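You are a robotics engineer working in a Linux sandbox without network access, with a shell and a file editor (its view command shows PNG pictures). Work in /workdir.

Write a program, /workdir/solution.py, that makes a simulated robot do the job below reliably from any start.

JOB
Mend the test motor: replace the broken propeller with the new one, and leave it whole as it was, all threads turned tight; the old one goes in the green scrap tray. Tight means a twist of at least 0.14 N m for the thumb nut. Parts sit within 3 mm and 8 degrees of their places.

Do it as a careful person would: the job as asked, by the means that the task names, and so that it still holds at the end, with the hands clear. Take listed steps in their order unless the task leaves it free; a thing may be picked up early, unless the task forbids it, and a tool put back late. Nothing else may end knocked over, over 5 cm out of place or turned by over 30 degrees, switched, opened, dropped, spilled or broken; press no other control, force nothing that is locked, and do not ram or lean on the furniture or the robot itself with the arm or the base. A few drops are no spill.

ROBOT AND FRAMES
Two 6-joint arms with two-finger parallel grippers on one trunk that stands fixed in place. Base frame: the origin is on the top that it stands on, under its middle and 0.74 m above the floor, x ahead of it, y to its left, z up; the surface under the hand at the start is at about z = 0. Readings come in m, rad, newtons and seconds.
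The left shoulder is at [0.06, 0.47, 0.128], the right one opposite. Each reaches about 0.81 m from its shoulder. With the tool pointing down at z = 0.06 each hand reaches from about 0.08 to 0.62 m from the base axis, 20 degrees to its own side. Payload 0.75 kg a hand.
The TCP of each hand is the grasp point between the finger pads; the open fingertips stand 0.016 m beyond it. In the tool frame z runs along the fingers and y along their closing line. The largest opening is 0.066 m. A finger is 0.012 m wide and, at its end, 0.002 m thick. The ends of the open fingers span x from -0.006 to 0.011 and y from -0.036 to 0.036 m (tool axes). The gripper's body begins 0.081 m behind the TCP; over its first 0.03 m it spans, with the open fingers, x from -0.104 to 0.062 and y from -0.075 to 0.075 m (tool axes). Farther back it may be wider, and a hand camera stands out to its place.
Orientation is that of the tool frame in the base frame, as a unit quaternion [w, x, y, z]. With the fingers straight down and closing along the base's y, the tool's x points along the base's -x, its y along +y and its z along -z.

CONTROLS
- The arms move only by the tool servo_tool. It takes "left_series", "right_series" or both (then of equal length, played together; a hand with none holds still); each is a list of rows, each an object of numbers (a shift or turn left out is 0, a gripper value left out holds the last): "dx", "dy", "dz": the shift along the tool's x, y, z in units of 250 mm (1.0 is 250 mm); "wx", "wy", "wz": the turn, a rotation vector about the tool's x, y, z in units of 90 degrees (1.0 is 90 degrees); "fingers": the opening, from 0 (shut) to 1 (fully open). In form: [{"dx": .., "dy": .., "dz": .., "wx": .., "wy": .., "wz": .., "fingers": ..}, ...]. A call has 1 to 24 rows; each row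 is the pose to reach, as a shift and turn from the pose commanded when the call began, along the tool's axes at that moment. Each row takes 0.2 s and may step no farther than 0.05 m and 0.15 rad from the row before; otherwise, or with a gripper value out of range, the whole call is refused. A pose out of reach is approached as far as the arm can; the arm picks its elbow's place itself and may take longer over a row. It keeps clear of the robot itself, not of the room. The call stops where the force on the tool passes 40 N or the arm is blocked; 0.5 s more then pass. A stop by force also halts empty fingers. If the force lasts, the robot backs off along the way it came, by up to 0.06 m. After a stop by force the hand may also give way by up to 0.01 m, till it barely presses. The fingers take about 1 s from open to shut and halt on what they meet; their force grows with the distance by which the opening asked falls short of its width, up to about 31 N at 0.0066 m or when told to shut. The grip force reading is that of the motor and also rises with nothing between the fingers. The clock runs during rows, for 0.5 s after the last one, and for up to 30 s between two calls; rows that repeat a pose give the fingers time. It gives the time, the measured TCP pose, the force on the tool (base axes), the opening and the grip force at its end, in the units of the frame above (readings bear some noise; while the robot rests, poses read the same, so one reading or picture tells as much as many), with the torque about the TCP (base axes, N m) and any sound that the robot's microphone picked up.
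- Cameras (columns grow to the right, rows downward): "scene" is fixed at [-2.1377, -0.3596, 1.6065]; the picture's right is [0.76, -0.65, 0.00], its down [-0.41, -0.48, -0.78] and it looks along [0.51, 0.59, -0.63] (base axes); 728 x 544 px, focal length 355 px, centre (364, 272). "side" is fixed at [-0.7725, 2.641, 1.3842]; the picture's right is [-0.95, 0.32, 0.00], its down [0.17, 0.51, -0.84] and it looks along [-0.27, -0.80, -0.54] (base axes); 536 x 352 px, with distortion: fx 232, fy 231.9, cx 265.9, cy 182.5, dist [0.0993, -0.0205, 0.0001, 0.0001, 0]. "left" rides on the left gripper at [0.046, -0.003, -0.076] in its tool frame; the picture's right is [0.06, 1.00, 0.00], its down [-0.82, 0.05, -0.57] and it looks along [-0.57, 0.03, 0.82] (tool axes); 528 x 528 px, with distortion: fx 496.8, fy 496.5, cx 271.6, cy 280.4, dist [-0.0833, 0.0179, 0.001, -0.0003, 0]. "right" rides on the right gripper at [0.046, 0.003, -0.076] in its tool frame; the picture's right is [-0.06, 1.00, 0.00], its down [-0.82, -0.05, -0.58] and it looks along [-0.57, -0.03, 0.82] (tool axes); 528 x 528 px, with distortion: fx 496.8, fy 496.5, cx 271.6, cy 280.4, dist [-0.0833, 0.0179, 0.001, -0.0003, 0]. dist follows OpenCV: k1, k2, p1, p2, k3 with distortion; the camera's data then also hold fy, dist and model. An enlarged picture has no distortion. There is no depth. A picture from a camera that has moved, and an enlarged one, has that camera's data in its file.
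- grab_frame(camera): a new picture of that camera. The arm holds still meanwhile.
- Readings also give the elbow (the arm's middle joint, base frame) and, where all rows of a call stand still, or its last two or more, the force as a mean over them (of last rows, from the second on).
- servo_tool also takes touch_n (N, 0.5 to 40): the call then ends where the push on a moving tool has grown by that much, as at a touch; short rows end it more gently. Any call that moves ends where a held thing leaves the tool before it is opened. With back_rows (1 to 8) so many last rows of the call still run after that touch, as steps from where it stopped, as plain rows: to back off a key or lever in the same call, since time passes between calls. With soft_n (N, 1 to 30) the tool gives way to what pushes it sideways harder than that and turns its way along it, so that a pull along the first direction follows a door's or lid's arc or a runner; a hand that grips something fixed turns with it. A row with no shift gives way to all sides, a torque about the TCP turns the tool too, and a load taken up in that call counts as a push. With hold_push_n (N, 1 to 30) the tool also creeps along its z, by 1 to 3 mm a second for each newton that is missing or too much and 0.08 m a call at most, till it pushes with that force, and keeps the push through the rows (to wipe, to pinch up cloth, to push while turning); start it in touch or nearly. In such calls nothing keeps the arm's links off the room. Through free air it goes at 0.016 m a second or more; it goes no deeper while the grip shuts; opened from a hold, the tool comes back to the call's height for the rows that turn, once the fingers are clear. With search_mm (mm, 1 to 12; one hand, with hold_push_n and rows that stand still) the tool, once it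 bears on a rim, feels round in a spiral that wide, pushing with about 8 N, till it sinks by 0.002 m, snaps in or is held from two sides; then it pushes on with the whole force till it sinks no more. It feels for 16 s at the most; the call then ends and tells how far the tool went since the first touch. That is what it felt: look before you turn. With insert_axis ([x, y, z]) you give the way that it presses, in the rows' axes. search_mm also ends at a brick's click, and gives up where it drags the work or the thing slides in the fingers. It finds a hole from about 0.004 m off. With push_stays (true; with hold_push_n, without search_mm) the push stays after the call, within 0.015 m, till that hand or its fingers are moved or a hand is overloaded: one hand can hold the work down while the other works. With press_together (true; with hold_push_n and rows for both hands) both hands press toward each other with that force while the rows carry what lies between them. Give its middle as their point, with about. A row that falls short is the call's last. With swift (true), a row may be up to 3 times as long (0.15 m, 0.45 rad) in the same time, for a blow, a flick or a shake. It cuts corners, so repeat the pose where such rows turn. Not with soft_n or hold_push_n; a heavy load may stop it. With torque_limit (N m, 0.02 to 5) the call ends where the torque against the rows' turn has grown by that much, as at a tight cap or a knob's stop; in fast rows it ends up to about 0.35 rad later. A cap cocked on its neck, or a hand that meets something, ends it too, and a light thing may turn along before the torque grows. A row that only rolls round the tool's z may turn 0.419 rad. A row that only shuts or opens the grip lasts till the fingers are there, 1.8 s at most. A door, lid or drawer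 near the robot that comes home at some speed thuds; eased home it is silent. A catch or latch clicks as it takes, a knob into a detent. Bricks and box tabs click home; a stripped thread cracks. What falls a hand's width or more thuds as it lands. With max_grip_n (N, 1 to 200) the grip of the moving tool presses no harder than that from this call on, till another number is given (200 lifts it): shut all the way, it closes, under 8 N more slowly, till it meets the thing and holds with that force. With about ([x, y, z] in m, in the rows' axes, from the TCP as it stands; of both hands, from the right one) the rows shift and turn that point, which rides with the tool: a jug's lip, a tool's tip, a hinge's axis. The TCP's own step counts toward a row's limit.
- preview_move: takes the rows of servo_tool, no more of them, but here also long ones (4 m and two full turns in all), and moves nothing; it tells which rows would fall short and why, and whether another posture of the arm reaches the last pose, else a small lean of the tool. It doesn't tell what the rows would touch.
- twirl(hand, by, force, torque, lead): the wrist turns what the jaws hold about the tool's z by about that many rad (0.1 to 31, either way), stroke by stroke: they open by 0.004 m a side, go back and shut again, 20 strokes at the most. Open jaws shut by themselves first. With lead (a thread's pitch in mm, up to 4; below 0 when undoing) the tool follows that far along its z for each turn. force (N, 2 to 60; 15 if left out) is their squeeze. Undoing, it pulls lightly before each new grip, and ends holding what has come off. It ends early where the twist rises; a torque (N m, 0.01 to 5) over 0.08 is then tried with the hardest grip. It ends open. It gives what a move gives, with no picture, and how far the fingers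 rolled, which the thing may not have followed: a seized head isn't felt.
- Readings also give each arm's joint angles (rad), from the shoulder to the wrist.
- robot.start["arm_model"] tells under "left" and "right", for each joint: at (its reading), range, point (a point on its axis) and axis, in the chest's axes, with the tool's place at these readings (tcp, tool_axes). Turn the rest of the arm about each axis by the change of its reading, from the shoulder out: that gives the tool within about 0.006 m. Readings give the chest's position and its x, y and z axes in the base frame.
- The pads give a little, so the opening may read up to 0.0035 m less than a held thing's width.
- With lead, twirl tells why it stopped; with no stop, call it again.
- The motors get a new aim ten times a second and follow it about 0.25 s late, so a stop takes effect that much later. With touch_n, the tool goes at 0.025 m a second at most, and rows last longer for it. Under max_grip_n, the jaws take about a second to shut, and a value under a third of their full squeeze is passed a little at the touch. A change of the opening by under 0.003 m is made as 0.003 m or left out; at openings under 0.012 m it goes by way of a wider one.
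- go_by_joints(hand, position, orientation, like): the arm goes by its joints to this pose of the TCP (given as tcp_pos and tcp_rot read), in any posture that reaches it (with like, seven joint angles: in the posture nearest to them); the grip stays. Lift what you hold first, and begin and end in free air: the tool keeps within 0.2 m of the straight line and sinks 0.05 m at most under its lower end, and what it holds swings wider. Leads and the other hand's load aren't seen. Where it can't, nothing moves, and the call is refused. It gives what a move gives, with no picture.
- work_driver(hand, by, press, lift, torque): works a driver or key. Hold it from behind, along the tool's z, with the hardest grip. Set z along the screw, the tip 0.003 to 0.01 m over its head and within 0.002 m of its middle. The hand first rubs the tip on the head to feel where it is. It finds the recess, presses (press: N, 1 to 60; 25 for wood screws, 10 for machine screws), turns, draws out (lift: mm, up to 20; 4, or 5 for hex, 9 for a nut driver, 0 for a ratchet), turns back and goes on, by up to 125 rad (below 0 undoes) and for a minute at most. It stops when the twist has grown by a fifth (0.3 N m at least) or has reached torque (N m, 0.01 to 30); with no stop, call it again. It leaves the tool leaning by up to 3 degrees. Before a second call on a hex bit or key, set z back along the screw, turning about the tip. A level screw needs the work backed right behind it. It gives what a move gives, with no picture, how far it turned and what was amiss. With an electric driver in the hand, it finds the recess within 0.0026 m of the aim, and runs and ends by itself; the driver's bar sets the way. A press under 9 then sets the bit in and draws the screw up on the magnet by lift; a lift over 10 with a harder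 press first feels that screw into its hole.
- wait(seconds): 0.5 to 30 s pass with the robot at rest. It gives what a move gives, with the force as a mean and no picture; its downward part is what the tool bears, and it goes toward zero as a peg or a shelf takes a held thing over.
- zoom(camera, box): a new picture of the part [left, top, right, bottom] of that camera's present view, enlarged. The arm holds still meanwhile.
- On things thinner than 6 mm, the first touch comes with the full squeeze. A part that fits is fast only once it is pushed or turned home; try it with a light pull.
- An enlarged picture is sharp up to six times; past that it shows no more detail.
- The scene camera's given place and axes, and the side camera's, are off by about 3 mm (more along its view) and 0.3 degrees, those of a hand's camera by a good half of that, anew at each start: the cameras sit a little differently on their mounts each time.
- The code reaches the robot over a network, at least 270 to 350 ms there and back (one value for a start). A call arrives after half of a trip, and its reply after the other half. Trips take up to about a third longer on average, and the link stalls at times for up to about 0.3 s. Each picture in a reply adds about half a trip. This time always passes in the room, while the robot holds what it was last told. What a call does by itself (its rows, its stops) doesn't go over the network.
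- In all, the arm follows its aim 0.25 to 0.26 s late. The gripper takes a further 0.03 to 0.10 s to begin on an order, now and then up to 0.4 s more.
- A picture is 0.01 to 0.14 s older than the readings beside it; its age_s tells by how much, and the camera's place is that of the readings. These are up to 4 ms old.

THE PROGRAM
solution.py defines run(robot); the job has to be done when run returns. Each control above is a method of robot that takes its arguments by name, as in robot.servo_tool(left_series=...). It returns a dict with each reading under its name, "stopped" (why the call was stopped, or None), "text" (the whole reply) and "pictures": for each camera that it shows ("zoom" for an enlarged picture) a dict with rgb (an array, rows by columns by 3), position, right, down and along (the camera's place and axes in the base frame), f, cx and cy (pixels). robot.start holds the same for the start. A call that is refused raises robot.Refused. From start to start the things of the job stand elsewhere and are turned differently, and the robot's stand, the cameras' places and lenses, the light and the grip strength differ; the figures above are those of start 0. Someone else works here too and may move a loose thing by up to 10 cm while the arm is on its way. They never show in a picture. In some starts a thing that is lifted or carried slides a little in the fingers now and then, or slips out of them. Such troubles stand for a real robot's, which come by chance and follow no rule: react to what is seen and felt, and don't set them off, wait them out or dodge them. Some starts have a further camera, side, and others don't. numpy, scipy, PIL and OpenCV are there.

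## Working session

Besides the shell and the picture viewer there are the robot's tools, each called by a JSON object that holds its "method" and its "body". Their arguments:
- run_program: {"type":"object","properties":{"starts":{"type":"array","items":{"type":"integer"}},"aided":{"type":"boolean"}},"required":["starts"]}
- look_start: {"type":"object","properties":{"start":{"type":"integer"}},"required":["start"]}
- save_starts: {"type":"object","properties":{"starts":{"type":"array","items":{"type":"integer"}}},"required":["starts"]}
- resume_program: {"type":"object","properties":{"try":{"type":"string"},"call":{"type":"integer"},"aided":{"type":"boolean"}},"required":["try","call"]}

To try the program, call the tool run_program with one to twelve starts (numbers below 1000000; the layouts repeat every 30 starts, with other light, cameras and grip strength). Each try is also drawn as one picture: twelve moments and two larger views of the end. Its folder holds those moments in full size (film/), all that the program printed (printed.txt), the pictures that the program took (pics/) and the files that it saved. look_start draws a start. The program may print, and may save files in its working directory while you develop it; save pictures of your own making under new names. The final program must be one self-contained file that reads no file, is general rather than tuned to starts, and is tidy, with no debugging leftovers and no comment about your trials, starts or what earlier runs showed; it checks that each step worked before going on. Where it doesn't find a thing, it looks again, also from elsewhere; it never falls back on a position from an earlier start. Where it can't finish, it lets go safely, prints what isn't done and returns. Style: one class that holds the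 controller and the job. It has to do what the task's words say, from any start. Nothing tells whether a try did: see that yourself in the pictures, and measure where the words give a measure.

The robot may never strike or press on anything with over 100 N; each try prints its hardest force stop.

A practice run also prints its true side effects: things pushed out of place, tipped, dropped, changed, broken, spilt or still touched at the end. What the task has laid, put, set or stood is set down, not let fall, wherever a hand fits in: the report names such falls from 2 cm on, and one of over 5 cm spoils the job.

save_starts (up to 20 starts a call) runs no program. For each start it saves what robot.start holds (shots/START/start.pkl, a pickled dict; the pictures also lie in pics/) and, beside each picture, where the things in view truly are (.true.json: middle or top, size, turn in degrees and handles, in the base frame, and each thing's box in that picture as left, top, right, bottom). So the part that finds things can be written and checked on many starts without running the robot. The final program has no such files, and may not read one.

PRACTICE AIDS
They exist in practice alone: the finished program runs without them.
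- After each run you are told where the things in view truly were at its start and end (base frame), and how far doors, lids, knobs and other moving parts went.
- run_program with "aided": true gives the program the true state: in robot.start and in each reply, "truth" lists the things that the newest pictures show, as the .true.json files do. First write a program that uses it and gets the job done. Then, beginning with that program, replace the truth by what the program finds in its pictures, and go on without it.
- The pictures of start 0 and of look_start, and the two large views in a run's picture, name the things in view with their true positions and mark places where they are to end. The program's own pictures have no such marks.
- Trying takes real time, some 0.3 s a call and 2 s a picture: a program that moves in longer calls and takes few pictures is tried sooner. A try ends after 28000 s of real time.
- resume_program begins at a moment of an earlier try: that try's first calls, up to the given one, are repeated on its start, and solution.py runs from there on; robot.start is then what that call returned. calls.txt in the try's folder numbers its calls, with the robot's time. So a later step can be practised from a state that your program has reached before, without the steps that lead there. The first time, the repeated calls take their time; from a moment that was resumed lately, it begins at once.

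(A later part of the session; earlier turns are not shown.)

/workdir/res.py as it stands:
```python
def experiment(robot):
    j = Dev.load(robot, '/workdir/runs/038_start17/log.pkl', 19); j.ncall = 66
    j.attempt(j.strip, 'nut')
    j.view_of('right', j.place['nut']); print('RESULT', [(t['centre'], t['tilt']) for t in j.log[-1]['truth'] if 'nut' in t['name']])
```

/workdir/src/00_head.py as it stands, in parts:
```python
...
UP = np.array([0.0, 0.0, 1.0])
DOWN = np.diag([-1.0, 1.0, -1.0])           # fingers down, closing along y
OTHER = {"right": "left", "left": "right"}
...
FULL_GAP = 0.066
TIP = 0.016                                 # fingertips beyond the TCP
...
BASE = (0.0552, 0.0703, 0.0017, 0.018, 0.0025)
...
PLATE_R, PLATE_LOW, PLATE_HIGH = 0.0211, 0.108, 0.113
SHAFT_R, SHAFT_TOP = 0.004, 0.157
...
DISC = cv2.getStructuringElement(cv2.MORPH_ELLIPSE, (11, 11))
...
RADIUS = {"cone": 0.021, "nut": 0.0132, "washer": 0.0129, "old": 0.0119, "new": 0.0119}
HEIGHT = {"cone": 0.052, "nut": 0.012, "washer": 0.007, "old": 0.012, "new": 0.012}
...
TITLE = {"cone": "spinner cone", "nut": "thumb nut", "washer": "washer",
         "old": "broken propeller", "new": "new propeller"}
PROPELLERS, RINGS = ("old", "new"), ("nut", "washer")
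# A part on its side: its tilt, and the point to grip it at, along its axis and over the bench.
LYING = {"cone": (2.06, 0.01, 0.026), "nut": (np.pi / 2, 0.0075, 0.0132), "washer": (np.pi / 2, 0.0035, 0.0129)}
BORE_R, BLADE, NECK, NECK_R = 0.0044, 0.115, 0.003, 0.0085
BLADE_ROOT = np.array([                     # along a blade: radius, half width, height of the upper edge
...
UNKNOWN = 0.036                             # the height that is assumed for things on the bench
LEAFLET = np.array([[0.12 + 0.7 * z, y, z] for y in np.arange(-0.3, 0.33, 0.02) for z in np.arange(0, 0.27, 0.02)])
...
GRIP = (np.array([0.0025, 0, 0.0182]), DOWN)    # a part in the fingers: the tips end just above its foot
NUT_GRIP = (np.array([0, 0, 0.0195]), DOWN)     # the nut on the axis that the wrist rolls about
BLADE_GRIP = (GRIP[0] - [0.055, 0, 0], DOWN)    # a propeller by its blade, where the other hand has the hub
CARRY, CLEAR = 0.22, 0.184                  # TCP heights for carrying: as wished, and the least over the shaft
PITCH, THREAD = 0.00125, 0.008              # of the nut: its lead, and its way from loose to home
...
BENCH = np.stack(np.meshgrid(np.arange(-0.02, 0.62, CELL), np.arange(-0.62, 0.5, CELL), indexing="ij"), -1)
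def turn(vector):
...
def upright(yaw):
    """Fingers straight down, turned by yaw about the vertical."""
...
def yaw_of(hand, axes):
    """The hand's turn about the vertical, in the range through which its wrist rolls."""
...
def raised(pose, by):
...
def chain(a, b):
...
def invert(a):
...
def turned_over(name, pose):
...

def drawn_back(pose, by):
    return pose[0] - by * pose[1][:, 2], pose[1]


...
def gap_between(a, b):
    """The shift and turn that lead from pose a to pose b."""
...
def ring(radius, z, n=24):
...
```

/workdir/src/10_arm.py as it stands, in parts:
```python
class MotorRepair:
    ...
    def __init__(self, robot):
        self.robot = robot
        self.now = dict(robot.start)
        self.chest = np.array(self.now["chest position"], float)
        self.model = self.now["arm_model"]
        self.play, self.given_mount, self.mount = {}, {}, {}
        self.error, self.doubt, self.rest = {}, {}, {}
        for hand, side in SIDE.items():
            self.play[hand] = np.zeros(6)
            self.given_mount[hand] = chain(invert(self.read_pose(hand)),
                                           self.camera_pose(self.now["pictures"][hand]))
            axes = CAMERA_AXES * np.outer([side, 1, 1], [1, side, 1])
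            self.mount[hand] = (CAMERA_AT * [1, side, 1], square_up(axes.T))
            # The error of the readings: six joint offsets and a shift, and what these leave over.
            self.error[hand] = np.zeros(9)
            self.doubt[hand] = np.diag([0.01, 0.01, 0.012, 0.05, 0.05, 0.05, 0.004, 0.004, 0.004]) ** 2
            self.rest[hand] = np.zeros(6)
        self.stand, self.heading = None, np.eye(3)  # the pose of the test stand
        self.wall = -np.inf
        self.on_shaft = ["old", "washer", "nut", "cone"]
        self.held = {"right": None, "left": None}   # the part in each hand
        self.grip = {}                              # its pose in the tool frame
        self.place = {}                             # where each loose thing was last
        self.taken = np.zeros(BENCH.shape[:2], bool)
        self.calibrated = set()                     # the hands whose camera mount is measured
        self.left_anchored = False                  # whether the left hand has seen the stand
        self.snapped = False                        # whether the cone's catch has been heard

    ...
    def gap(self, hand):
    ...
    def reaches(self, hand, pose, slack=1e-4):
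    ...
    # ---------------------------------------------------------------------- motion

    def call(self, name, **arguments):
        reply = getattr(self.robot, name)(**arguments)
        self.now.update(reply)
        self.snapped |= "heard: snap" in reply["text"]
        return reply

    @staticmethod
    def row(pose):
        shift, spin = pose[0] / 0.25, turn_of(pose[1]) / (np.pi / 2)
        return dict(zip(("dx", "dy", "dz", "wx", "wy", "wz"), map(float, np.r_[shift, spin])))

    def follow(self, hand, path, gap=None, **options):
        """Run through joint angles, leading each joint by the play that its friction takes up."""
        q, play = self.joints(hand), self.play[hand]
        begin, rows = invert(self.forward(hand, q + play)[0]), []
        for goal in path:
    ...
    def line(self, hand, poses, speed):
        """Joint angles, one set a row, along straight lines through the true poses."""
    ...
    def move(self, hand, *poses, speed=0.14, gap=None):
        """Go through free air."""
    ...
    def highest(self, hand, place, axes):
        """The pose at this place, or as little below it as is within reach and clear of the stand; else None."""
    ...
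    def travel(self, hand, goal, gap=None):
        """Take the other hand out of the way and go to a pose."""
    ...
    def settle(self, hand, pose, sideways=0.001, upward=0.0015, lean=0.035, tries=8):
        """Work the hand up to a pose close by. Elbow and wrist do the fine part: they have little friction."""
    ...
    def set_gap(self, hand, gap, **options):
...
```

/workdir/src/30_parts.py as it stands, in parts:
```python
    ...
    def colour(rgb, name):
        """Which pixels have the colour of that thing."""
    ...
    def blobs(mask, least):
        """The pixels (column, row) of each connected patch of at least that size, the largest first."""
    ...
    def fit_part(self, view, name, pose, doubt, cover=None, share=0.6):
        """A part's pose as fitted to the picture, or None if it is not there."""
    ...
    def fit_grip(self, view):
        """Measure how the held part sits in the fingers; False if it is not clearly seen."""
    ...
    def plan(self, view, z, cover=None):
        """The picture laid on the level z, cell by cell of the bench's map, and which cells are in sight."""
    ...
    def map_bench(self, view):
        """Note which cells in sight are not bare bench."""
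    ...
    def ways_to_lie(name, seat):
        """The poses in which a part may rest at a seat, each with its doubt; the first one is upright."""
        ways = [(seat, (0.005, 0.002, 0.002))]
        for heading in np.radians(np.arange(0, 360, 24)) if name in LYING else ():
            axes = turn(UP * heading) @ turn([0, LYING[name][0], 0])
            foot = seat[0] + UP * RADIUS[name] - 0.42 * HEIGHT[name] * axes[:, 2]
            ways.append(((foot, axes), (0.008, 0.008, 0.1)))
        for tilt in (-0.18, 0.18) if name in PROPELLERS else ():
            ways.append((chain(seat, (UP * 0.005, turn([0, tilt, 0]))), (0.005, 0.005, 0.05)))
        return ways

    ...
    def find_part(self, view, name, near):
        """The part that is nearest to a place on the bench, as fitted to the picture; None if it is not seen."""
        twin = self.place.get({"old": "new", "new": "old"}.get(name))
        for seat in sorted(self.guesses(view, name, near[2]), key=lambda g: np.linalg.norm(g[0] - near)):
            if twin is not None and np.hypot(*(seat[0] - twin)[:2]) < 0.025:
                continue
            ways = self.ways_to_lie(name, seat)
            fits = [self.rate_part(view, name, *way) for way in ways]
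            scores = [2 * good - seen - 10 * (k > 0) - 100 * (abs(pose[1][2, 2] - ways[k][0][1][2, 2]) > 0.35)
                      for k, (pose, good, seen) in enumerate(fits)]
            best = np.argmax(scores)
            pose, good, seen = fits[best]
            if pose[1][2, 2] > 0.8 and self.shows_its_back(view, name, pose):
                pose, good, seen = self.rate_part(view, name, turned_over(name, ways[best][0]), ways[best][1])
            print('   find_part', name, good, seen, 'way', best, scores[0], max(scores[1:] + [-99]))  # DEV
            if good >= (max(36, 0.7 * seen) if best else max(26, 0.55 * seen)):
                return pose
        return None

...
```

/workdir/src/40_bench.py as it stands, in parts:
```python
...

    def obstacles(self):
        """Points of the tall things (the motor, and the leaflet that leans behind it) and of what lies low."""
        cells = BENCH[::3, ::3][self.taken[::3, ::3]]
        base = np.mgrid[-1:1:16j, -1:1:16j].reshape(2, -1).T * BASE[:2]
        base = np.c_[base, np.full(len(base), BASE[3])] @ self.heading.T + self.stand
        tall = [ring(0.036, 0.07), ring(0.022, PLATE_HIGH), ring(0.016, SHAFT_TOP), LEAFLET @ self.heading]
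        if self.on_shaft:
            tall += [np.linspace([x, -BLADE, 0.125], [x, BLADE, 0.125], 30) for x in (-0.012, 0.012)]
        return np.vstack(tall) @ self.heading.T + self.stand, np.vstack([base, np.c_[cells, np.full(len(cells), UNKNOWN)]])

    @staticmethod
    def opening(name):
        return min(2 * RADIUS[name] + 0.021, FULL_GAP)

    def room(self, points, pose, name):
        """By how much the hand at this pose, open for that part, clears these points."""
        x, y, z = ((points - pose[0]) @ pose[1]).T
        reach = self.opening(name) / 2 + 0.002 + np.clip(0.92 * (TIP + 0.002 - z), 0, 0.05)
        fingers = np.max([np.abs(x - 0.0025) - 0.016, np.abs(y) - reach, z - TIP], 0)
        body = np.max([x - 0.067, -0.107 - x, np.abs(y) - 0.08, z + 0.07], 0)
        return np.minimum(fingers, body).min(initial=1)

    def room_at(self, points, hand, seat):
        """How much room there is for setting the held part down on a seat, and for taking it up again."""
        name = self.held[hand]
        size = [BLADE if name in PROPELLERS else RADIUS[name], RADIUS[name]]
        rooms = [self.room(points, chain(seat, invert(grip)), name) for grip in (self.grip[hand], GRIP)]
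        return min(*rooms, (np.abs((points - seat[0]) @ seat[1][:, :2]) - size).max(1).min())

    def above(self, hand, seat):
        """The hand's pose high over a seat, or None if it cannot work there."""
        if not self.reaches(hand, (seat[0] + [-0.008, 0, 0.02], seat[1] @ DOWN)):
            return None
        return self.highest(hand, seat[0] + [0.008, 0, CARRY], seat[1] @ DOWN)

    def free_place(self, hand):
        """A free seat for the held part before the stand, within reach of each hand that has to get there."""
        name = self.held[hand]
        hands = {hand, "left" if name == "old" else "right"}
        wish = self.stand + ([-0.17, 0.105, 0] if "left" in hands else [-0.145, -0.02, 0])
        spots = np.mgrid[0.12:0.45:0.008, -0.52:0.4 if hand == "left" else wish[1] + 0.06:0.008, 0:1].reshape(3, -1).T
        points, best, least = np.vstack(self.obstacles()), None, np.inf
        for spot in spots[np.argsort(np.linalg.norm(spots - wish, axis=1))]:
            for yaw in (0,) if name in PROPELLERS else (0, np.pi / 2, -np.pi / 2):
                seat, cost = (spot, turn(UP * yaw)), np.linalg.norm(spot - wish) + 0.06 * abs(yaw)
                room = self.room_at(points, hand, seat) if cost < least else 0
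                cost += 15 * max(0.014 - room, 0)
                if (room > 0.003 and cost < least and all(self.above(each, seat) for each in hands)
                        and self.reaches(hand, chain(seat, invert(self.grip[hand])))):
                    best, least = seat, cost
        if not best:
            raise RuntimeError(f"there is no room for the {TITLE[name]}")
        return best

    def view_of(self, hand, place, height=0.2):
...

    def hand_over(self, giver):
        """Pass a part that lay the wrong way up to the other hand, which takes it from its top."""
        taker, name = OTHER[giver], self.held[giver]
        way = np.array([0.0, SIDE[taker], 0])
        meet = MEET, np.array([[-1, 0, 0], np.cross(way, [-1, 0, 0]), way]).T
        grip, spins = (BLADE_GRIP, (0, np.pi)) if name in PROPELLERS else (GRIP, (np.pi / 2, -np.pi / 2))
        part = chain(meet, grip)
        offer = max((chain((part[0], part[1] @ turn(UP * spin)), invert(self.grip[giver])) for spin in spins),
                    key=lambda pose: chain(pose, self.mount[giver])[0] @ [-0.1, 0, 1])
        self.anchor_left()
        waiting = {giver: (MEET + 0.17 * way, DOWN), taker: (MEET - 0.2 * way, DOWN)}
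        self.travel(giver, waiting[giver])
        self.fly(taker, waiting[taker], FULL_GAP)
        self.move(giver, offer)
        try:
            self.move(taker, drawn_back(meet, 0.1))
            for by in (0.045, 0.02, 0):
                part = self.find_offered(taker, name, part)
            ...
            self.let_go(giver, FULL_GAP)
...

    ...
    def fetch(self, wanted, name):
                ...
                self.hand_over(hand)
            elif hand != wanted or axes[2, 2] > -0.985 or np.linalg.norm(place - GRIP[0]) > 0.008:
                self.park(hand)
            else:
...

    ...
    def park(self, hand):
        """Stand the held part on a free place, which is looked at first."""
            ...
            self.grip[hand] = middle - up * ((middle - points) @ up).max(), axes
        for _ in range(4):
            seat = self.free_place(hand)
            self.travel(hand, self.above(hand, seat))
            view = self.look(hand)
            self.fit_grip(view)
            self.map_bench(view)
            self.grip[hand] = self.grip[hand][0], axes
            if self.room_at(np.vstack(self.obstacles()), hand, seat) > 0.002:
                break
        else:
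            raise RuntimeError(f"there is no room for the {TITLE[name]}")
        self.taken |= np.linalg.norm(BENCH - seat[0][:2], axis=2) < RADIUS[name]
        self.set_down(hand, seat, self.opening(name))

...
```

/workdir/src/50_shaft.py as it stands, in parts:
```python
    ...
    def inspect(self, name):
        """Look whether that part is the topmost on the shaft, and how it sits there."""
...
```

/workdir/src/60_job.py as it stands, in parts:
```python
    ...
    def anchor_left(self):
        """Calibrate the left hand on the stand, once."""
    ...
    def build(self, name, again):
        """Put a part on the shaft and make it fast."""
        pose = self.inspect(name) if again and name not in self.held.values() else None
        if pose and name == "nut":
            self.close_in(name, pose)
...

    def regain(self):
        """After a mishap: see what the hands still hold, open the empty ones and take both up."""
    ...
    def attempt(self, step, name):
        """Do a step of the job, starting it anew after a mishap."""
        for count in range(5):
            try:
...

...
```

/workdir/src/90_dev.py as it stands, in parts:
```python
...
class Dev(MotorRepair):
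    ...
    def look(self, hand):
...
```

```bash
cd /workdir; cp -r src src_bak4; cat > /tmp/ed.py <<'EOF'
import sys; sys.path.insert(0,'/workdir'); from sub import sub
s=open('/workdir/src/40_bench.py').read()
a=s.index('    def obstacles('); b=s.index('    def hand_over(')
s=s[:a]+'''    def obstacles(self):
        """Points of the firm things (the stand, and the leaflet that leans behind it) and of the loose ones."""
        base = np.mgrid[-1:1:16j, -1:1:16j].reshape(2, -1).T * BASE[:2]
        firm = [np.c_[base, np.full(len(base), BASE[3])], LEAFLET @ self.heading,
                ring(0.036, 0.07), ring(0.022, PLATE_HIGH), ring(0.016, SHAFT_TOP)]
        if self.on_shaft:
            firm += [np.linspace([x, -BLADE, 0.125], [x, BLADE, 0.125], 30) for x in (-0.012, 0.012)]
        cells = BENCH[::3, ::3][self.taken[::3, ::3]]
        loose = np.c_[cells, np.full(len(cells), UNKNOWN)]
        for name in RINGS:
            if name in self.place and name not in self.held.values() and name not in self.on_shaft:
                loose[np.hypot(*(loose - self.place[name])[:, :2].T) < 0.027, 2] = HEIGHT[name]
        return np.vstack(firm) @ self.heading.T + self.stand, loose

    @staticmethod
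    def opening(name):
        return min(2 * RADIUS[name] + 0.021, FULL_GAP)

    def room(self, points, pose, name):
        """By how much the hand at this pose, open for that part, clears these points."""
        x, y, z = ((points - pose[0]) @ pose[1]).T
        back = np.clip(TIP + 0.002 - z, 0, 0.055)
        fingers = np.max([np.abs(x - 0.0025) - 0.009 - 0.12 * back,
                          np.abs(y) - self.opening(name) / 2 - 0.002 - 0.92 * back, z - TIP], 0)
        body = np.max([x - 0.067, -0.107 - x, np.abs(y) - 0.08, z + 0.07], 0)
        return np.minimum(fingers, body).min(initial=1)

    def cramp(self, hand, seat, firm, loose):
        """How cramped a seat is for setting the held part down and taking it up again; infinite if it will not do."""
        name = self.held[hand]
        size = [BLADE if name in PROPELLERS else RADIUS[name], RADIUS[name]]
        grasps = [chain(seat, invert(grip)) for grip in (self.grip[hand], GRIP)]
        rooms = np.array([(np.abs((np.vstack([firm, loose]) - seat[0]) @ seat[1][:, :2]) - size).max(1).min()]
                         + [self.room(points, grasp, name) for points in (firm, loose) for grasp in grasps])
        return max(0.018 - rooms.min(), 0) if (rooms > [0.003] * 3 + [-0.006] * 2).all() else np.inf

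    def above(self, hand, seat):
        """The hand's pose high over a seat, or None if it cannot work there."""
        if not self.reaches(hand, (seat[0] + [-0.008, 0, 0.02], seat[1] @ DOWN)):
            return None
        return self.highest(hand, seat[0] + [0.008, 0, CARRY], seat[1] @ DOWN)

    def free_place(self, hand):
        """A free seat for the held part before the stand, within reach of each hand that has to get there.

        The lane between the stand and the tray, which both hands reach, is kept for passing things on.
        """
        name = self.held[hand]
        hands = {hand, "left" if name == "old" else "right"}
        wish = self.stand + ([-0.17, 0.105, 0] if "left" in hands else [-0.145, -0.02, 0])
        spots = np.mgrid[0.12:0.45:0.008, -0.52:0.4:0.008, 0:1].reshape(3, -1).T
        costs = np.linalg.norm(spots - wish, axis=1) + 2 * np.maximum(spots[:, 1] - wish[1] - 0.02, 0)
        things, best, least = self.obstacles(), None, np.inf
        for k in np.argsort(costs):
            for yaw in (0,) if name in PROPELLERS else (0, np.pi / 2, -np.pi / 2):
                seat, cost = (spots[k], turn(UP * yaw)), costs[k] + 0.06 * abs(yaw)
                cost += 12 * self.cramp(hand, seat, *things) if cost < least else 0
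                if (cost < least and all(self.above(each, seat) for each in hands)
                        and self.reaches(hand, chain(seat, invert(self.grip[hand])))):
                    best, least = seat, cost
        if not best:
            raise RuntimeError(f"there is no room for the {TITLE[name]}")
        return best

    def view_of(self, hand, place, height=0.2):
        """Go to where the hand's camera looks down on a place and take a picture; None if it is out of reach."""
        if hand == "left":
            self.anchor_left()
        poses = [self.highest(hand, np.r_[place[0] - back, place[1], height], turn([0, lean, 0]) @ DOWN)
                 for back, lean in ((0.07, 0), (0.03, 0.2), (-0.01, 0.4), (-0.04, 0.55), (0.11, 0), (0.15, 0))]
        if not any(poses):
            return None
        self.travel(hand, max(filter(None, poses), key=lambda pose: min(pose[0][2], height - 0.03)))
        view = self.look(hand)
        self.map_bench(view)
        return view

    def sight(self, hand, name, place):
        """The pose of a loose part, if a look at this place shows it."""
        view = self.view_of(hand, place)
        pose = view and self.find_part(view, name, self.place[name])
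        if view and not pose and name in PROPELLERS and not self.on_shaft:
            pose = self.find_blades(view, name)
            view = pose and self.view_of(hand, pose[0])
            if view:
                pose = self.find_part(view, name, pose[0] * [1, 1, 0]) or self.find_blades(view, name)
        return pose

    def seek(self, first, name):
        """Look for a loose part where it was last, then farther and farther off, with one hand and the other."""
        farthest = self.stand[0] + 0.07
        offsets = sorted(np.mgrid[-0.33:0.12:0.11, -0.28:0.3:0.14, 0:1].reshape(3, -1).T, key=np.linalg.norm)
        places = np.minimum(self.place[name], [farthest, 1, 1]) + offsets
        for some in (places[:9], places[9:]):
            for hand in (first, OTHER[first]):
                for place in some[(some[:, 0] > 0.04) & (some[:, 0] <= farthest) & (some[:, 1] > self.wall + 0.1)]:
                    try:
                        pose = self.sight(hand, name, place)
                    except RuntimeError:        # the robot itself is in the way of this view
                        self.regain()
                        continue
                    if pose:
                        self.place[name] = self.seat_of(name, pose)[0]
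                        return pose
        raise RuntimeError(f"the {TITLE[name]} is nowhere to be seen")

    @staticmethod
    def seat_of(name, pose):
        """The upright frame on what bears a part, at the place where it is gripped, whichever way it lies."""
        axis = pose[1][:, 2]
        if not on_its_side(pose):
            return pose if axis[2] > 0 else turned_over(name, pose)
        heading = pose[1][:, 0] if name in PROPELLERS else axis
        return pose[0] + LYING[name][1] * axis - LYING[name][2] * UP, turn(UP * np.arctan2(heading[1], heading[0]))

    def grasps(self, name, pose, style):
        """The hand's poses round a part in one style: a lean about the closing line, a roll, a place along a blade."""
        lean, roll, along = style
        place, axes = raised(self.seat_of(name, pose), (LYING[name][2] - 0.008) * on_its_side(pose))
        any_way = name not in PROPELLERS and not on_its_side(pose)
        frames = [axes @ turn(UP * yaw)
                  for yaw in np.radians([0, 30, -30, 60, -60, 90, -90, 135, 180, 225] if any_way else [0, 180])]
        return [chain((place + along * frame[:, 0], frame @ turn([roll, lean, 0])),
                      invert((GRIP[0] - [0.01 * lean, 0, 0], DOWN))) for frame in frames]

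    def styles(self, name, pose):
        """The styles in which a part may be taken, the best first; a hub that the fingers keep missing is left out."""
        rolls = (0, -0.35, 0.35) if name == "cone" and on_its_side(pose) else (0,)
        styles = [(lean, roll, 0) for lean in LEANS for roll in rolls]
        if name not in PROPELLERS:
            return styles
        blades = [(lean, 0, along) for lean in LEANS for along in (0.045, -0.045, 0.07, -0.07)]
        return blades if self.misses % 3 == 2 else styles[:1] + blades + styles if on_its_side(pose) else styles + blades

    def grasp_for(self, hand, name, pose):
        """The hand's pose for taking a part, and its style: as upright as the firm things allow, with the most room."""
        (firm, loose), seat = self.obstacles(), self.seat_of(name, pose)[0]
        if (np.abs((seat - self.stand) @ self.heading)[:2] < BASE[:2]).all():
            firm = firm[np.abs(firm[:, 2] - BASE[3]) > 1e-4]
        others = loose[np.hypot(*(loose - seat)[:, :2].T) > 2.4 * RADIUS[name]]
        for style in self.styles(name, pose):
            grasps = self.grasps(name, pose, style)
            if len(grasps) > 2:                 # after a miss, the fingers come from another side
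                grasps = grasps[self.misses * 5 % 7:] + grasps[:self.misses * 5 % 7]
                grasps.sort(key=lambda grasp: -min(self.room(np.vstack([firm, others]), grasp, name), 0.008))
            for grasp in grasps:
                way = [grasp, drawn_back(grasp, 0.1 * any(style[:2]))]
                if all(self.room(firm, each, name) > 0 and self.reaches(hand, each) for each in way):
                    return grasp, style
        return None

    def holds(self, hand, name):
        """Whether the fingers are as far apart as that part is wide; a blade may be thin."""
        width = 2 * RADIUS[name]
        return (0.001 if name in PROPELLERS else width - 0.005) < self.gap(hand) < width + 0.003

    def take(self, hand, name, grasp, pose):
        """Shut the fingers, which stand at the grasp, on a part at this pose; they set it square between them."""
        self.set_gap(hand, 0, max_grip_n=200)
        if not self.holds(hand, name):
            self.misses += 1
            raise RuntimeError(f"the fingers missed the {TITLE[name]}")
        place, axes = chain(invert(grasp), pose)
        self.held[hand], self.grip[hand] = name, (place, turn([0, np.arctan2(axes[0, 2], axes[2, 2]), 0]))
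        self.misses = 0

    def let_go(self, hand, gap):
        self.set_gap(hand, gap)
        self.held[hand] = None

    def pick(self, hand, name):
        """Find a loose part and take it up, with the other hand where this one cannot get at it."""
        for hand in (hand, OTHER[hand]):
            pose = self.seek(hand, name)
            grasp, style = self.grasp_for(hand, name, pose) or (None, None)
            if grasp:
                break
        else:
            self.misses += 1
            raise RuntimeError(f"no hand can get at the {TITLE[name]}")
        print('   PICK', hand, name, style, np.degrees(np.arccos(pose[1][2, 2])).round())  # DEV
        slanted, hover = any(style[:2]), max(HEIGHT[name] + 0.008, 0.036)
        self.travel(hand, drawn_back(grasp, 0.1 if slanted else hover), gap=self.opening(name))
        try:
            if slanted:
                self.move(hand, drawn_back(grasp, hover), speed=0.06)
            if name in PROPELLERS and (style[2] or on_its_side(pose)):
                self.pinch_blade(hand, name, pose, grasp, style)
            else:
                self.reach_down(hand, name, pose, grasp, style)
            self.move(hand, drawn_back(self.pose(hand), 0.03), speed=0.04)
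        finally:
            if slanted:
                self.move(hand, drawn_back(grasp, 0.1), speed=0.06)
        place, axes = self.seat_of(name, pose)
        reach = [BLADE + 0.015 if name in PROPELLERS else 2.4 * RADIUS[name], 2.4 * RADIUS[name]]
        if place[2] < 0.012:
            self.taken &= ~(np.abs((BENCH - place[:2]) @ axes[:2, :2]) < reach).all(2)

    def reach_down(self, hand, name, pose, grasp, style):
        """From just above a part, go down round it, looking twice, and take it."""
        def aim_at(seen):
            if not seen:
                self.misses += 1
                raise RuntimeError(f"the {TITLE[name]} is not where it was")
            self.place[name] = self.seat_of(name, seen)[0]
            aim = min(self.grasps(name, seen, style), key=lambda other: np.abs(other[1] - grasp[1]).sum())
            if np.hypot(*(aim[0] - grasp[0])[:2]) > 0.025 or np.abs(aim[1] - grasp[1]).max() > 0.35:
                raise RuntimeError(f"the {TITLE[name]} has been moved")
            return aim

        view = self.look(hand)
        pose = self.find_part(view, name, self.place[name]) or self.fit_part(view, name, pose, (0.01, 0.005, 0.03))
        grasp = aim_at(pose)
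        way = [drawn_back(grasp, by) for by in (max(HEIGHT[name] - 0.002, 0.026), 0.004)]
        self.follow(hand, self.line(hand, way, 0.04), touch_n=12)
        pose = self.fit_part(self.look(hand), name, pose, (0.003, 0.002, 0.02))
        grasp = aim_at(pose)
        self.settle(hand, grasp, sideways=0.002, lean=0.022, tries=3)
        self.take(hand, name, grasp, pose)

    def pinch_blade(self, hand, name, pose, grasp, style):
        """Take a propeller whose hub is not to be had by a blade, with the fingertips down on the bench."""
        view, tips = self.look(hand), chain(grasp, GRIP)[0]
        x, y = np.moveaxis((BENCH - tips[:2]) @ upright(yaw_of(hand, grasp[1]))[:2, :2], 2, 0)
        blade = self.colour(self.plan(view, 0.01, view["cover"])[0], name) & (np.abs(x) < 0.015) & (np.abs(y) < 0.028)
        print('   blade', blade.sum(), blade.any() and np.median(y[blade]))  # DEV
        if blade.sum() < 15:
            self.misses += 1
            raise RuntimeError(f"the {TITLE[name]} is not where it was")
        aim = grasp[0] + grasp[1][:, 1] * np.median(y[blade]), grasp[1]
        self.follow(hand, self.line(hand, [drawn_back(aim, by) for by in (0.03, -0.016)], 0.025), touch_n=7)
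        self.take(hand, name, grasp, self.seat_of(name, pose))
        if on_its_side(pose) and not style[0]:  # it is to be laid down aslant, so that it tips flat
            self.grip[hand] = self.grip[hand][0], self.grip[hand][1] @ turn([0.6, 0, 0])

'''+s[b:]
a=s.index('        for _ in range(4):\n            seat = self.free_place'); b=s.index('        self.taken |= np.linalg.norm')
s=s[:a]+'''        seat = self.free_place(hand)
        for _ in range(4):
            self.travel(hand, self.above(hand, seat))
            view = self.look(hand)
            self.fit_grip(view)
            self.map_bench(view)
            self.grip[hand] = self.grip[hand][0], axes
            looked_at, seat = seat, self.free_place(hand)
            if np.linalg.norm(gap_between(looked_at, seat)) < 0.03:
                break
        self.travel(hand, self.above(hand, seat)) if np.linalg.norm(gap_between(looked_at, seat)) > 0.03 else None
'''.replace('''        self.travel(hand, self.above(hand, seat)) if np.linalg.norm(gap_between(looked_at, seat)) > 0.03 else None
''','''        else:
            raise RuntimeError(f"there is no room for the {TITLE[name]}")
''')+s[b:]
open('/workdir/src/40_bench.py','w').write(s)
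sub('40_bench.py','''            elif hand != wanted or axes[2, 2] > -0.985 or np.linalg.norm(place - GRIP[0]) > 0.008:
''','''            elif (hand != wanted or axes[2, 2] > -0.985 or np.linalg.norm(place - GRIP[0]) > 0.008
                  or self.gap(hand) < 2 * RADIUS[name] - 0.005):
''')
sub('00_head.py','''LYING = {"cone": (2.06, 0.01, 0.026), "nut": (np.pi / 2, 0.0075, 0.0132), "washer": (np.pi / 2, 0.0035, 0.0129)}
''','''LYING = {"cone": (2.06, 0.01, 0.026), "nut": (1.57, 0.0075, 0.0132), "washer": (1.57, 0.0035, 0.0129),
         "old": (1.57, 0.006, 0.0119), "new": (1.57, 0.006, 0.0119)}
''')
sub('00_head.py','''BLADE_GRIP = (GRIP[0] - [0.055, 0, 0], DOWN)    # a propeller by its blade, where the other hand has the hub
''','''BLADE_GRIP = (np.array([-0.05, 0, 0.011]), DOWN)    # a propeller by its blade, where the other hand has the hub
LEANS = (0, -0.3, 0.3, -0.6, 0.6)           # rad by which the hand may lean to get at a part
''')
sub('00_head.py','''def drawn_back(''','''def on_its_side(pose):
    return abs(pose[1][2, 2]) < 0.8


def drawn_back(''')
sub('10_arm.py','''        self.snapped = False ''','''        self.misses = 0                             # how often in a row the fingers have missed a part
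        self.snapped = False ''')
sub('30_parts.py','''if name in LYING else ():''','''if name not in PROPELLERS else ():''')
sub('30_parts.py','''        twin = self.place.get({"old": "new", "new": "old"}.get(name))
''','''        twin = self.place.get(TWIN.get(name), np.full(3, np.inf))
''')
sub('30_parts.py','''            if twin is not None and np.hypot(*(seat[0] - twin)[:2]) < 0.025:
                continue
''','''            if np.hypot(*(seat[0] - twin)[:2]) < 0.025:
                continue
''')
sub('30_parts.py','''    @staticmethod
    def find_box(''','''    def find_blades(self, view, name):
        """The rough pose of a propeller whose hub does not show, as when it stands on edge; None if it is not seen."""
        wood = self.colour(self.plan(view, 0.012, view["cover"])[0], name) & (BENCH[..., 0] < self.stand[0] + 0.11)
        wide = cv2.morphologyEx(wood.astype(np.uint8), cv2.MORPH_OPEN, np.ones((20, 20)))
        thin = cv2.dilate((wood & (cv2.dilate(wide, DISC) == 0)).astype(np.uint8), np.ones((3, 3)))
        for blob in self.blobs(thin, 300):
            middle, size, angle = cv2.minAreaRect(BENCH[tuple(blob[:, ::-1].astype(int).T)].astype(np.float32))
            pose = np.r_[middle, 0.012], turn(UP * np.radians(angle + 90 * (size[0] < size[1])))
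            twin = (self.place[TWIN[name]] - pose[0]) @ pose[1]
            print('   blades', pose[0] * 1000, size, angle)  # DEV
            if max(size) > 0.09 and min(size) < 0.045 and (np.abs(twin[:2]) > [BLADE, 0.025]).any():
                return pose[0], pose[1] @ turn([np.pi / 2, 0, 0])
        return None

    @staticmethod
    def find_box(''')
sub('00_head.py','''PROPELLERS, RINGS = ("old", "new"), ("nut", "washer")
''','''PROPELLERS, RINGS = ("old", "new"), ("nut", "washer")
TWIN = {"old": "new", "new": "old"}
''')
sub('60_job.py','''        pose = self.inspect(name) if again and name not in self.held.values() else None
''','''        if again and self.held["right"] == name and name not in self.on_shaft:
            self.park("right")
        pose = self.inspect(name) if again and name not in self.held.values() else None
''')
sub('60_job.py','for count in range(5):','for count in range(8):')
EOF
python3 /tmp/ed.py; grep -n "find_part(\|guesses(" src/[0-7]*.py | cut -c1-150; sed -n '/def hand_over/,/def locate_tray/p' src/40_bench.py | sed -n '44,100p'
```

```text
src/30_parts.py:129:    def guesses(self, view, name, level):
src/30_parts.py:185:    def find_part(self, view, name, near):
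src/30_parts.py:188:        for seat in sorted(self.guesses(view, name, near[2]), key=lambda g: np.linalg.norm(g[0] - near)):
src/40_bench.py:84:        pose = view and self.find_part(view, name, self.place[name])
src/40_bench.py:89:                pose = self.find_part(view, name, pose[0] * [1, 1, 0]) or self.find_blades(view, name)
src/40_bench.py:216:        pose = self.find_part(view, name, self.place[name]) or self.fit_part(view, name, pose, (0.01, 0.005, 0.03))
src/40_bench.py:275:        for seat in sorted(self.guesses(view, name, 0), key=lambda g: np.linalg.norm(g[0] - spot))[:2]:
        """Get a loose part into that hand, the right way up and squarely gripped."""
        for _ in range(8):
            hand = next((hand for hand, held in self.held.items() if held == name), None)
            if not hand:
                self.pick(wanted, name)
                continue
            place, axes = self.grip[hand]
            if axes[2, 2] > (0.6 if name in RINGS else -0.5):
                self.hand_over(hand)
            elif (hand != wanted or axes[2, 2] > -0.985 or np.linalg.norm(place - GRIP[0]) > 0.008
                  or self.gap(hand) < 2 * RADIUS[name] - 0.005):
                self.park(hand)
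            else:
                return
        raise RuntimeError(f"the {hand} hand gets no good grip on the {TITLE[name]}")

    def set_down(self, hand, pose, gap):
        """Lower the held part to this pose till it touches, let go and rise."""
        goal = chain(pose, invert(self.grip[hand]))
        self.move(hand, raised(goal, 0.06))
        self.move(hand, raised(goal, 0.014), speed=0.08)
        self.shift(hand, np.arange(1, 9)[:, None] * -0.0035 * UP, touch_n=6)
        foot = chain(self.pose(hand), self.grip[hand])[0]
        if foot[2] > pose[0][2] + 0.007:
            self.shift(hand, np.arange(1, 7)[:, None] * -0.0035 * UP, touch_n=8)
            foot = chain(self.pose(hand), self.grip[hand])[0]
        if foot[2] > pose[0][2] + 0.016:
            raise RuntimeError(f"something is under the {TITLE[self.held[hand]]}")
        self.place[self.held[hand]] = np.r_[foot[:2], pose[0][2]]
        self.let_go(hand, gap)
        self.move(hand, raised(self.pose(hand), 0.06), speed=0.08)

    def park(self, hand):
        """Stand the held part on a free place, which is looked at first."""
        name, (place, axes) = self.held[hand], self.grip[hand]
        if axes[2, 2] > -0.75:      # the hand cannot lean far enough: a ring is left to tip flat, all else lies as it lay
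            points = np.vstack(self.hulls(name)) @ axes.T + place
            axes = turn([0, -0.58 * np.sign(axes[0, 2]) * (name in RINGS and axes[2, 2] < 0.6), 0]) @ DOWN
            middle, up = points.mean(0), axes[:, 2]
            self.grip[hand] = middle - up * ((middle - points) @ up).max(), axes
        seat = self.free_place(hand)
        for _ in range(4):
            self.travel(hand, self.above(hand, seat))
            view = self.look(hand)
            self.fit_grip(view)
            self.map_bench(view)
            self.grip[hand] = self.grip[hand][0], axes
            looked_at, seat = seat, self.free_place(hand)
            if np.linalg.norm(gap_between(looked_at, seat)) < 0.03:
                break
        else:
            raise RuntimeError(f"there is no room for the {TITLE[name]}")
        self.taken |= np.linalg.norm(BENCH - seat[0][:2], axis=2) < RADIUS[name]
        self.set_down(hand, seat, self.opening(name))

    def locate_tray(self):
```

```bash
cd /workdir && ls && wc -l src/* && cat mk.sh && cat src/00_head.py
```

```text
an1.py
an2.py
an3.py
an4.py
ba0.py
ba1.py
ba2.py
ba3.py
circ.py
col.py
crop.py
drop.py
e1.py
e2.py
e3.py
full.py
kin.py
lay.py
lib0.py
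maps.py
mk.sh
mont.py
mv.py
off.py
pics
plot.py
res.py
rows.py
runs
sh.sh
shots
showlog.py
solution.py
src
src_bak1
src_bak2
src_bak3
src_bak4
st.py
start0
sub.py
t1.py
t2.py
t3.py
t4.py
t5.py
t6.py
tab.py
tmp_a.py
tr.py
two.py
v
vis.py
x1.py
x10.py
x11.py
x12.py
x13.py
x14.py
x15.py
x16.py
x17.py
x18.py
x19.py
x2.py
x20.py
x21.py
x22.py
x23.py
x3.py
x4.py
x5.py
x6.py
x7.py
x8.py
x9.py
  161 src/00_head.py
  245 src/10_arm.py
  279 src/20_see.py
  242 src/30_parts.py
  367 src/40_bench.py
  219 src/50_shaft.py
  122 src/60_job.py
   80 src/90_dev.py
 1715 total
#!/bin/bash
cat src/[0-7]*.py src/90_dev.py "$@" > solution.py
"""Replace the broken propeller of the test motor.

The stack on the shaft is, from below: drive plate, propeller, washer, thumb
nut, spinner cone. The right hand takes it apart and builds it up again; the
left hand carries the old propeller to the scrap tray.

The arms' readings are off by millimetres and degrees, so every fine step is
guided by the hand's camera: an edge model of the test stand gives the hand's
true pose, and edge models of the parts give their places on the bench and in
the fingers. A pose is a pair (position, rotation matrix). Positions are in the
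base frame, anchored at the stand.
"""
import cv2
import numpy as np
from scipy.spatial.transform import Rotation

UP = np.array([0.0, 0.0, 1.0])
DOWN = np.diag([-1.0, 1.0, -1.0])           # fingers down, closing along y
OTHER = {"right": "left", "left": "right"}
SIDE = {"right": 1, "left": -1}             # the left arm is the mirror image of the right one
HOME = {"right": np.array([0.28, -0.25, 0.25]), "left": np.array([0.22, 0.32, 0.27])}
MEET = np.array([0.28, 0, 0.31])            # where one hand passes a part to the other
JOINTS = [0, 1, 3, 4, 5, 6]                 # the six live joints of the readings
PLAY = np.array([4.5, 9, 7, 1.5, 2, 5]) * 1e-3   # rad by which friction makes a joint trail
UPPER_ARM, WALL = 0.3, 0.55                 # a wall runs this far to the right of the test stand
SWING = 1.31                                # a shoulder turned farther inward brings the arm to the mast
ELBOW = 0.33                                # a straighter elbow makes the hand's height unsteady
WRIST, REACH = 0.2, 0.62                    # from the wrist to the TCP, and at the most to the shoulder
AHEAD = np.array([0.39, -0.04, 0])          # where the search for the test stand begins
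FULL_GAP = 0.066
TIP = 0.016                                 # fingertips beyond the TCP

# The camera on the right hand (the left one is its mirror image) and the
# outline of the open fingers, in the tool frame.
CAMERA_AT = np.array([0.0464, 0.0028, -0.0755])
CAMERA_AXES = np.array([[-0.0598, 0.9982, 0.0], [-0.8167, -0.0489, -0.575], [-0.5739, -0.0344, 0.8182]])
FINGER_LINES = np.array([
    [8.5, -32.8, 16, -2.0, -32.8, 16], [-1.4, -33, 16, -7.7, -33, -20], [8.65, -35, 16, 11.1, -50, -4],
    [8.5, 32.5, 16, -2.0, 32.5, 16], [-2.1, 33, 16, -7.8, 33, -20], [8.65, 35, 16, 10.95, 50, -4],
]).reshape(6, 2, 3) * 1e-3

# The stand, about the foot of its shaft: (half x, half y, bottom, top, bevel).
BASE = (0.0552, 0.0703, 0.0017, 0.018, 0.0025)
FLANGE = (0.028, 0.028, 0.0603, 0.0639, 0.0008)
BELL_R, BELL_LOW, BELL_HIGH = 0.021, 0.0722, 0.096
PLATE_R, PLATE_LOW, PLATE_HIGH = 0.0211, 0.108, 0.113
SHAFT_R, SHAFT_TOP = 0.004, 0.157
CONE_SEAT, CONE_BORE = 0.129, 0.0195        # the cone's bore begins this far above its foot
CONE_MOUTH = 0.0175                         # the radius of its hollow
CONE_Z = np.array([0, 6, 11, 17, 23, 29, 35, 40, 45, 48, 51]) * 1e-3
CONE_R = np.array([21, 21.05, 21, 20.7, 19.9, 18.2, 15.8, 13.3, 10, 7.3, 3.8]) * 1e-3

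GREY, PLAIN, ORANGE, RED, BLUE, YELLOW = range(6)   # channels for edges; PLAIN is grey without light lettering
DISC = cv2.getStructuringElement(cv2.MORPH_ELLIPSE, (11, 11))

# The parts. A part's frame stands in the middle of its foot; a propeller's blades lie along its x.
RADIUS = {"cone": 0.021, "nut": 0.0132, "washer": 0.0129, "old": 0.0119, "new": 0.0119}
HEIGHT = {"cone": 0.052, "nut": 0.012, "washer": 0.007, "old": 0.012, "new": 0.012}
SEAT = {"cone": CONE_SEAT, "nut": 0.132, "washer": 0.125, "old": PLATE_HIGH, "new": PLATE_HIGH}
CHANNEL = {"cone": RED, "nut": YELLOW, "washer": BLUE, "old": ORANGE, "new": ORANGE}
TITLE = {"cone": "spinner cone", "nut": "thumb nut", "washer": "washer",
         "old": "broken propeller", "new": "new propeller"}
PROPELLERS, RINGS = ("old", "new"), ("nut", "washer")
TWIN = {"old": "new", "new": "old"}
# A part on its side: its tilt, and the point to grip it at, along its axis and over the bench.
LYING = {"cone": (2.06, 0.01, 0.026), "nut": (1.57, 0.0075, 0.0132), "washer": (1.57, 0.0035, 0.0129),
         "old": (1.57, 0.006, 0.0119), "new": (1.57, 0.006, 0.0119)}
BORE_R, BLADE, NECK, NECK_R = 0.0044, 0.115, 0.003, 0.0085
BLADE_ROOT = np.array([                     # along a blade: radius, half width, height of the upper edge
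    [16, 23, 30, 37, 44, 51, 58, 65], [7, 8.2, 9.3, 10, 10.5, 11, 11.3, 11.1], [10.3, 10.4, 10.4, 9.8, 9.1, 8.3, 7.9, 7.7],
]) * 1e-3
PEG_LEVEL = 0.024                           # the new propeller's foot on its block
UNKNOWN = 0.036                             # the height that is assumed for things on the bench
LEAFLET = np.array([[0.12 + 0.7 * z, y, z] for y in np.arange(-0.3, 0.33, 0.02) for z in np.arange(0, 0.27, 0.02)])
TRAY = np.array([0.28, 0.11, 0.035])

GRIP = (np.array([0.0025, 0, 0.0182]), DOWN)    # a part in the fingers: the tips end just above its foot
NUT_GRIP = (np.array([0, 0, 0.0195]), DOWN)     # the nut on the axis that the wrist rolls about
BLADE_GRIP = (np.array([-0.05, 0, 0.011]), DOWN)    # a propeller by its blade, where the other hand has the hub
LEANS = (0, -0.3, 0.3, -0.6, 0.6)           # rad by which the hand may lean to get at a part
CARRY, CLEAR = 0.22, 0.184                  # TCP heights for carrying: as wished, and the least over the shaft
PITCH, THREAD = 0.00125, 0.008              # of the nut: its lead, and its way from loose to home
TWIST = 0.2                                 # N m with which the nut is tightened
SWEEP = 2.8                                 # the wrist rolls this far to either side

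# The map of the bench: the x and y of its cells.
CELL = 0.0015
BENCH = np.stack(np.meshgrid(np.arange(-0.02, 0.62, CELL), np.arange(-0.62, 0.5, CELL), indexing="ij"), -1)


def turn(vector):
    return Rotation.from_rotvec(vector).as_matrix()


def turn_of(matrix):
    return Rotation.from_matrix(matrix).as_rotvec()


def unit(v):
    return v / (np.linalg.norm(v, axis=-1, keepdims=True) + 1e-12)


def square_up(matrix):
    u, _, vt = np.linalg.svd(np.asarray(matrix, float))
    return u @ vt


def upright(yaw):
    """Fingers straight down, turned by yaw about the vertical."""
    return turn(UP * yaw) @ DOWN


def yaw_of(hand, axes):
    """The hand's turn about the vertical, in the range through which its wrist rolls."""
    return SIDE[hand] * ((SIDE[hand] * np.arctan2(-axes[0, 1], axes[1, 1]) + 2.3) % (2 * np.pi) - 2.3)


def raised(pose, by):
    return pose[0] + UP * by, pose[1]


def chain(a, b):
    return a[0] + a[1] @ b[0], a[1] @ b[1]


def invert(a):
    return -a[1].T @ a[0], a[1].T


def turned_over(name, pose):
    return chain(pose, (UP * HEIGHT[name], DOWN))


def on_its_side(pose):
    return abs(pose[1][2, 2]) < 0.8


def drawn_back(pose, by):
    return pose[0] - by * pose[1][:, 2], pose[1]


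def nudge(pose, step, pivot):
    """The pose shifted by step[:3] and turned by step[3:] about the pivot."""
    r = turn(step[3:])
    return r @ (pose[0] - pivot) + pivot + step[:3], r @ pose[1]


def gap_between(a, b):
    """The shift and turn that lead from pose a to pose b."""
    return np.r_[b[0] - a[0], turn_of(b[1] @ a[1].T)]


def ring(radius, z, n=24):
    a = np.arange(n) * 2 * np.pi / n
    return np.c_[radius * np.cos(a), radius * np.sin(a), np.full(n, z)]


def corners(hx, hy, low, high):
    return np.array([[a * hx, b * hy, z] for a in (-1, 1) for b in (-1, 1) for z in (low, high)])
```

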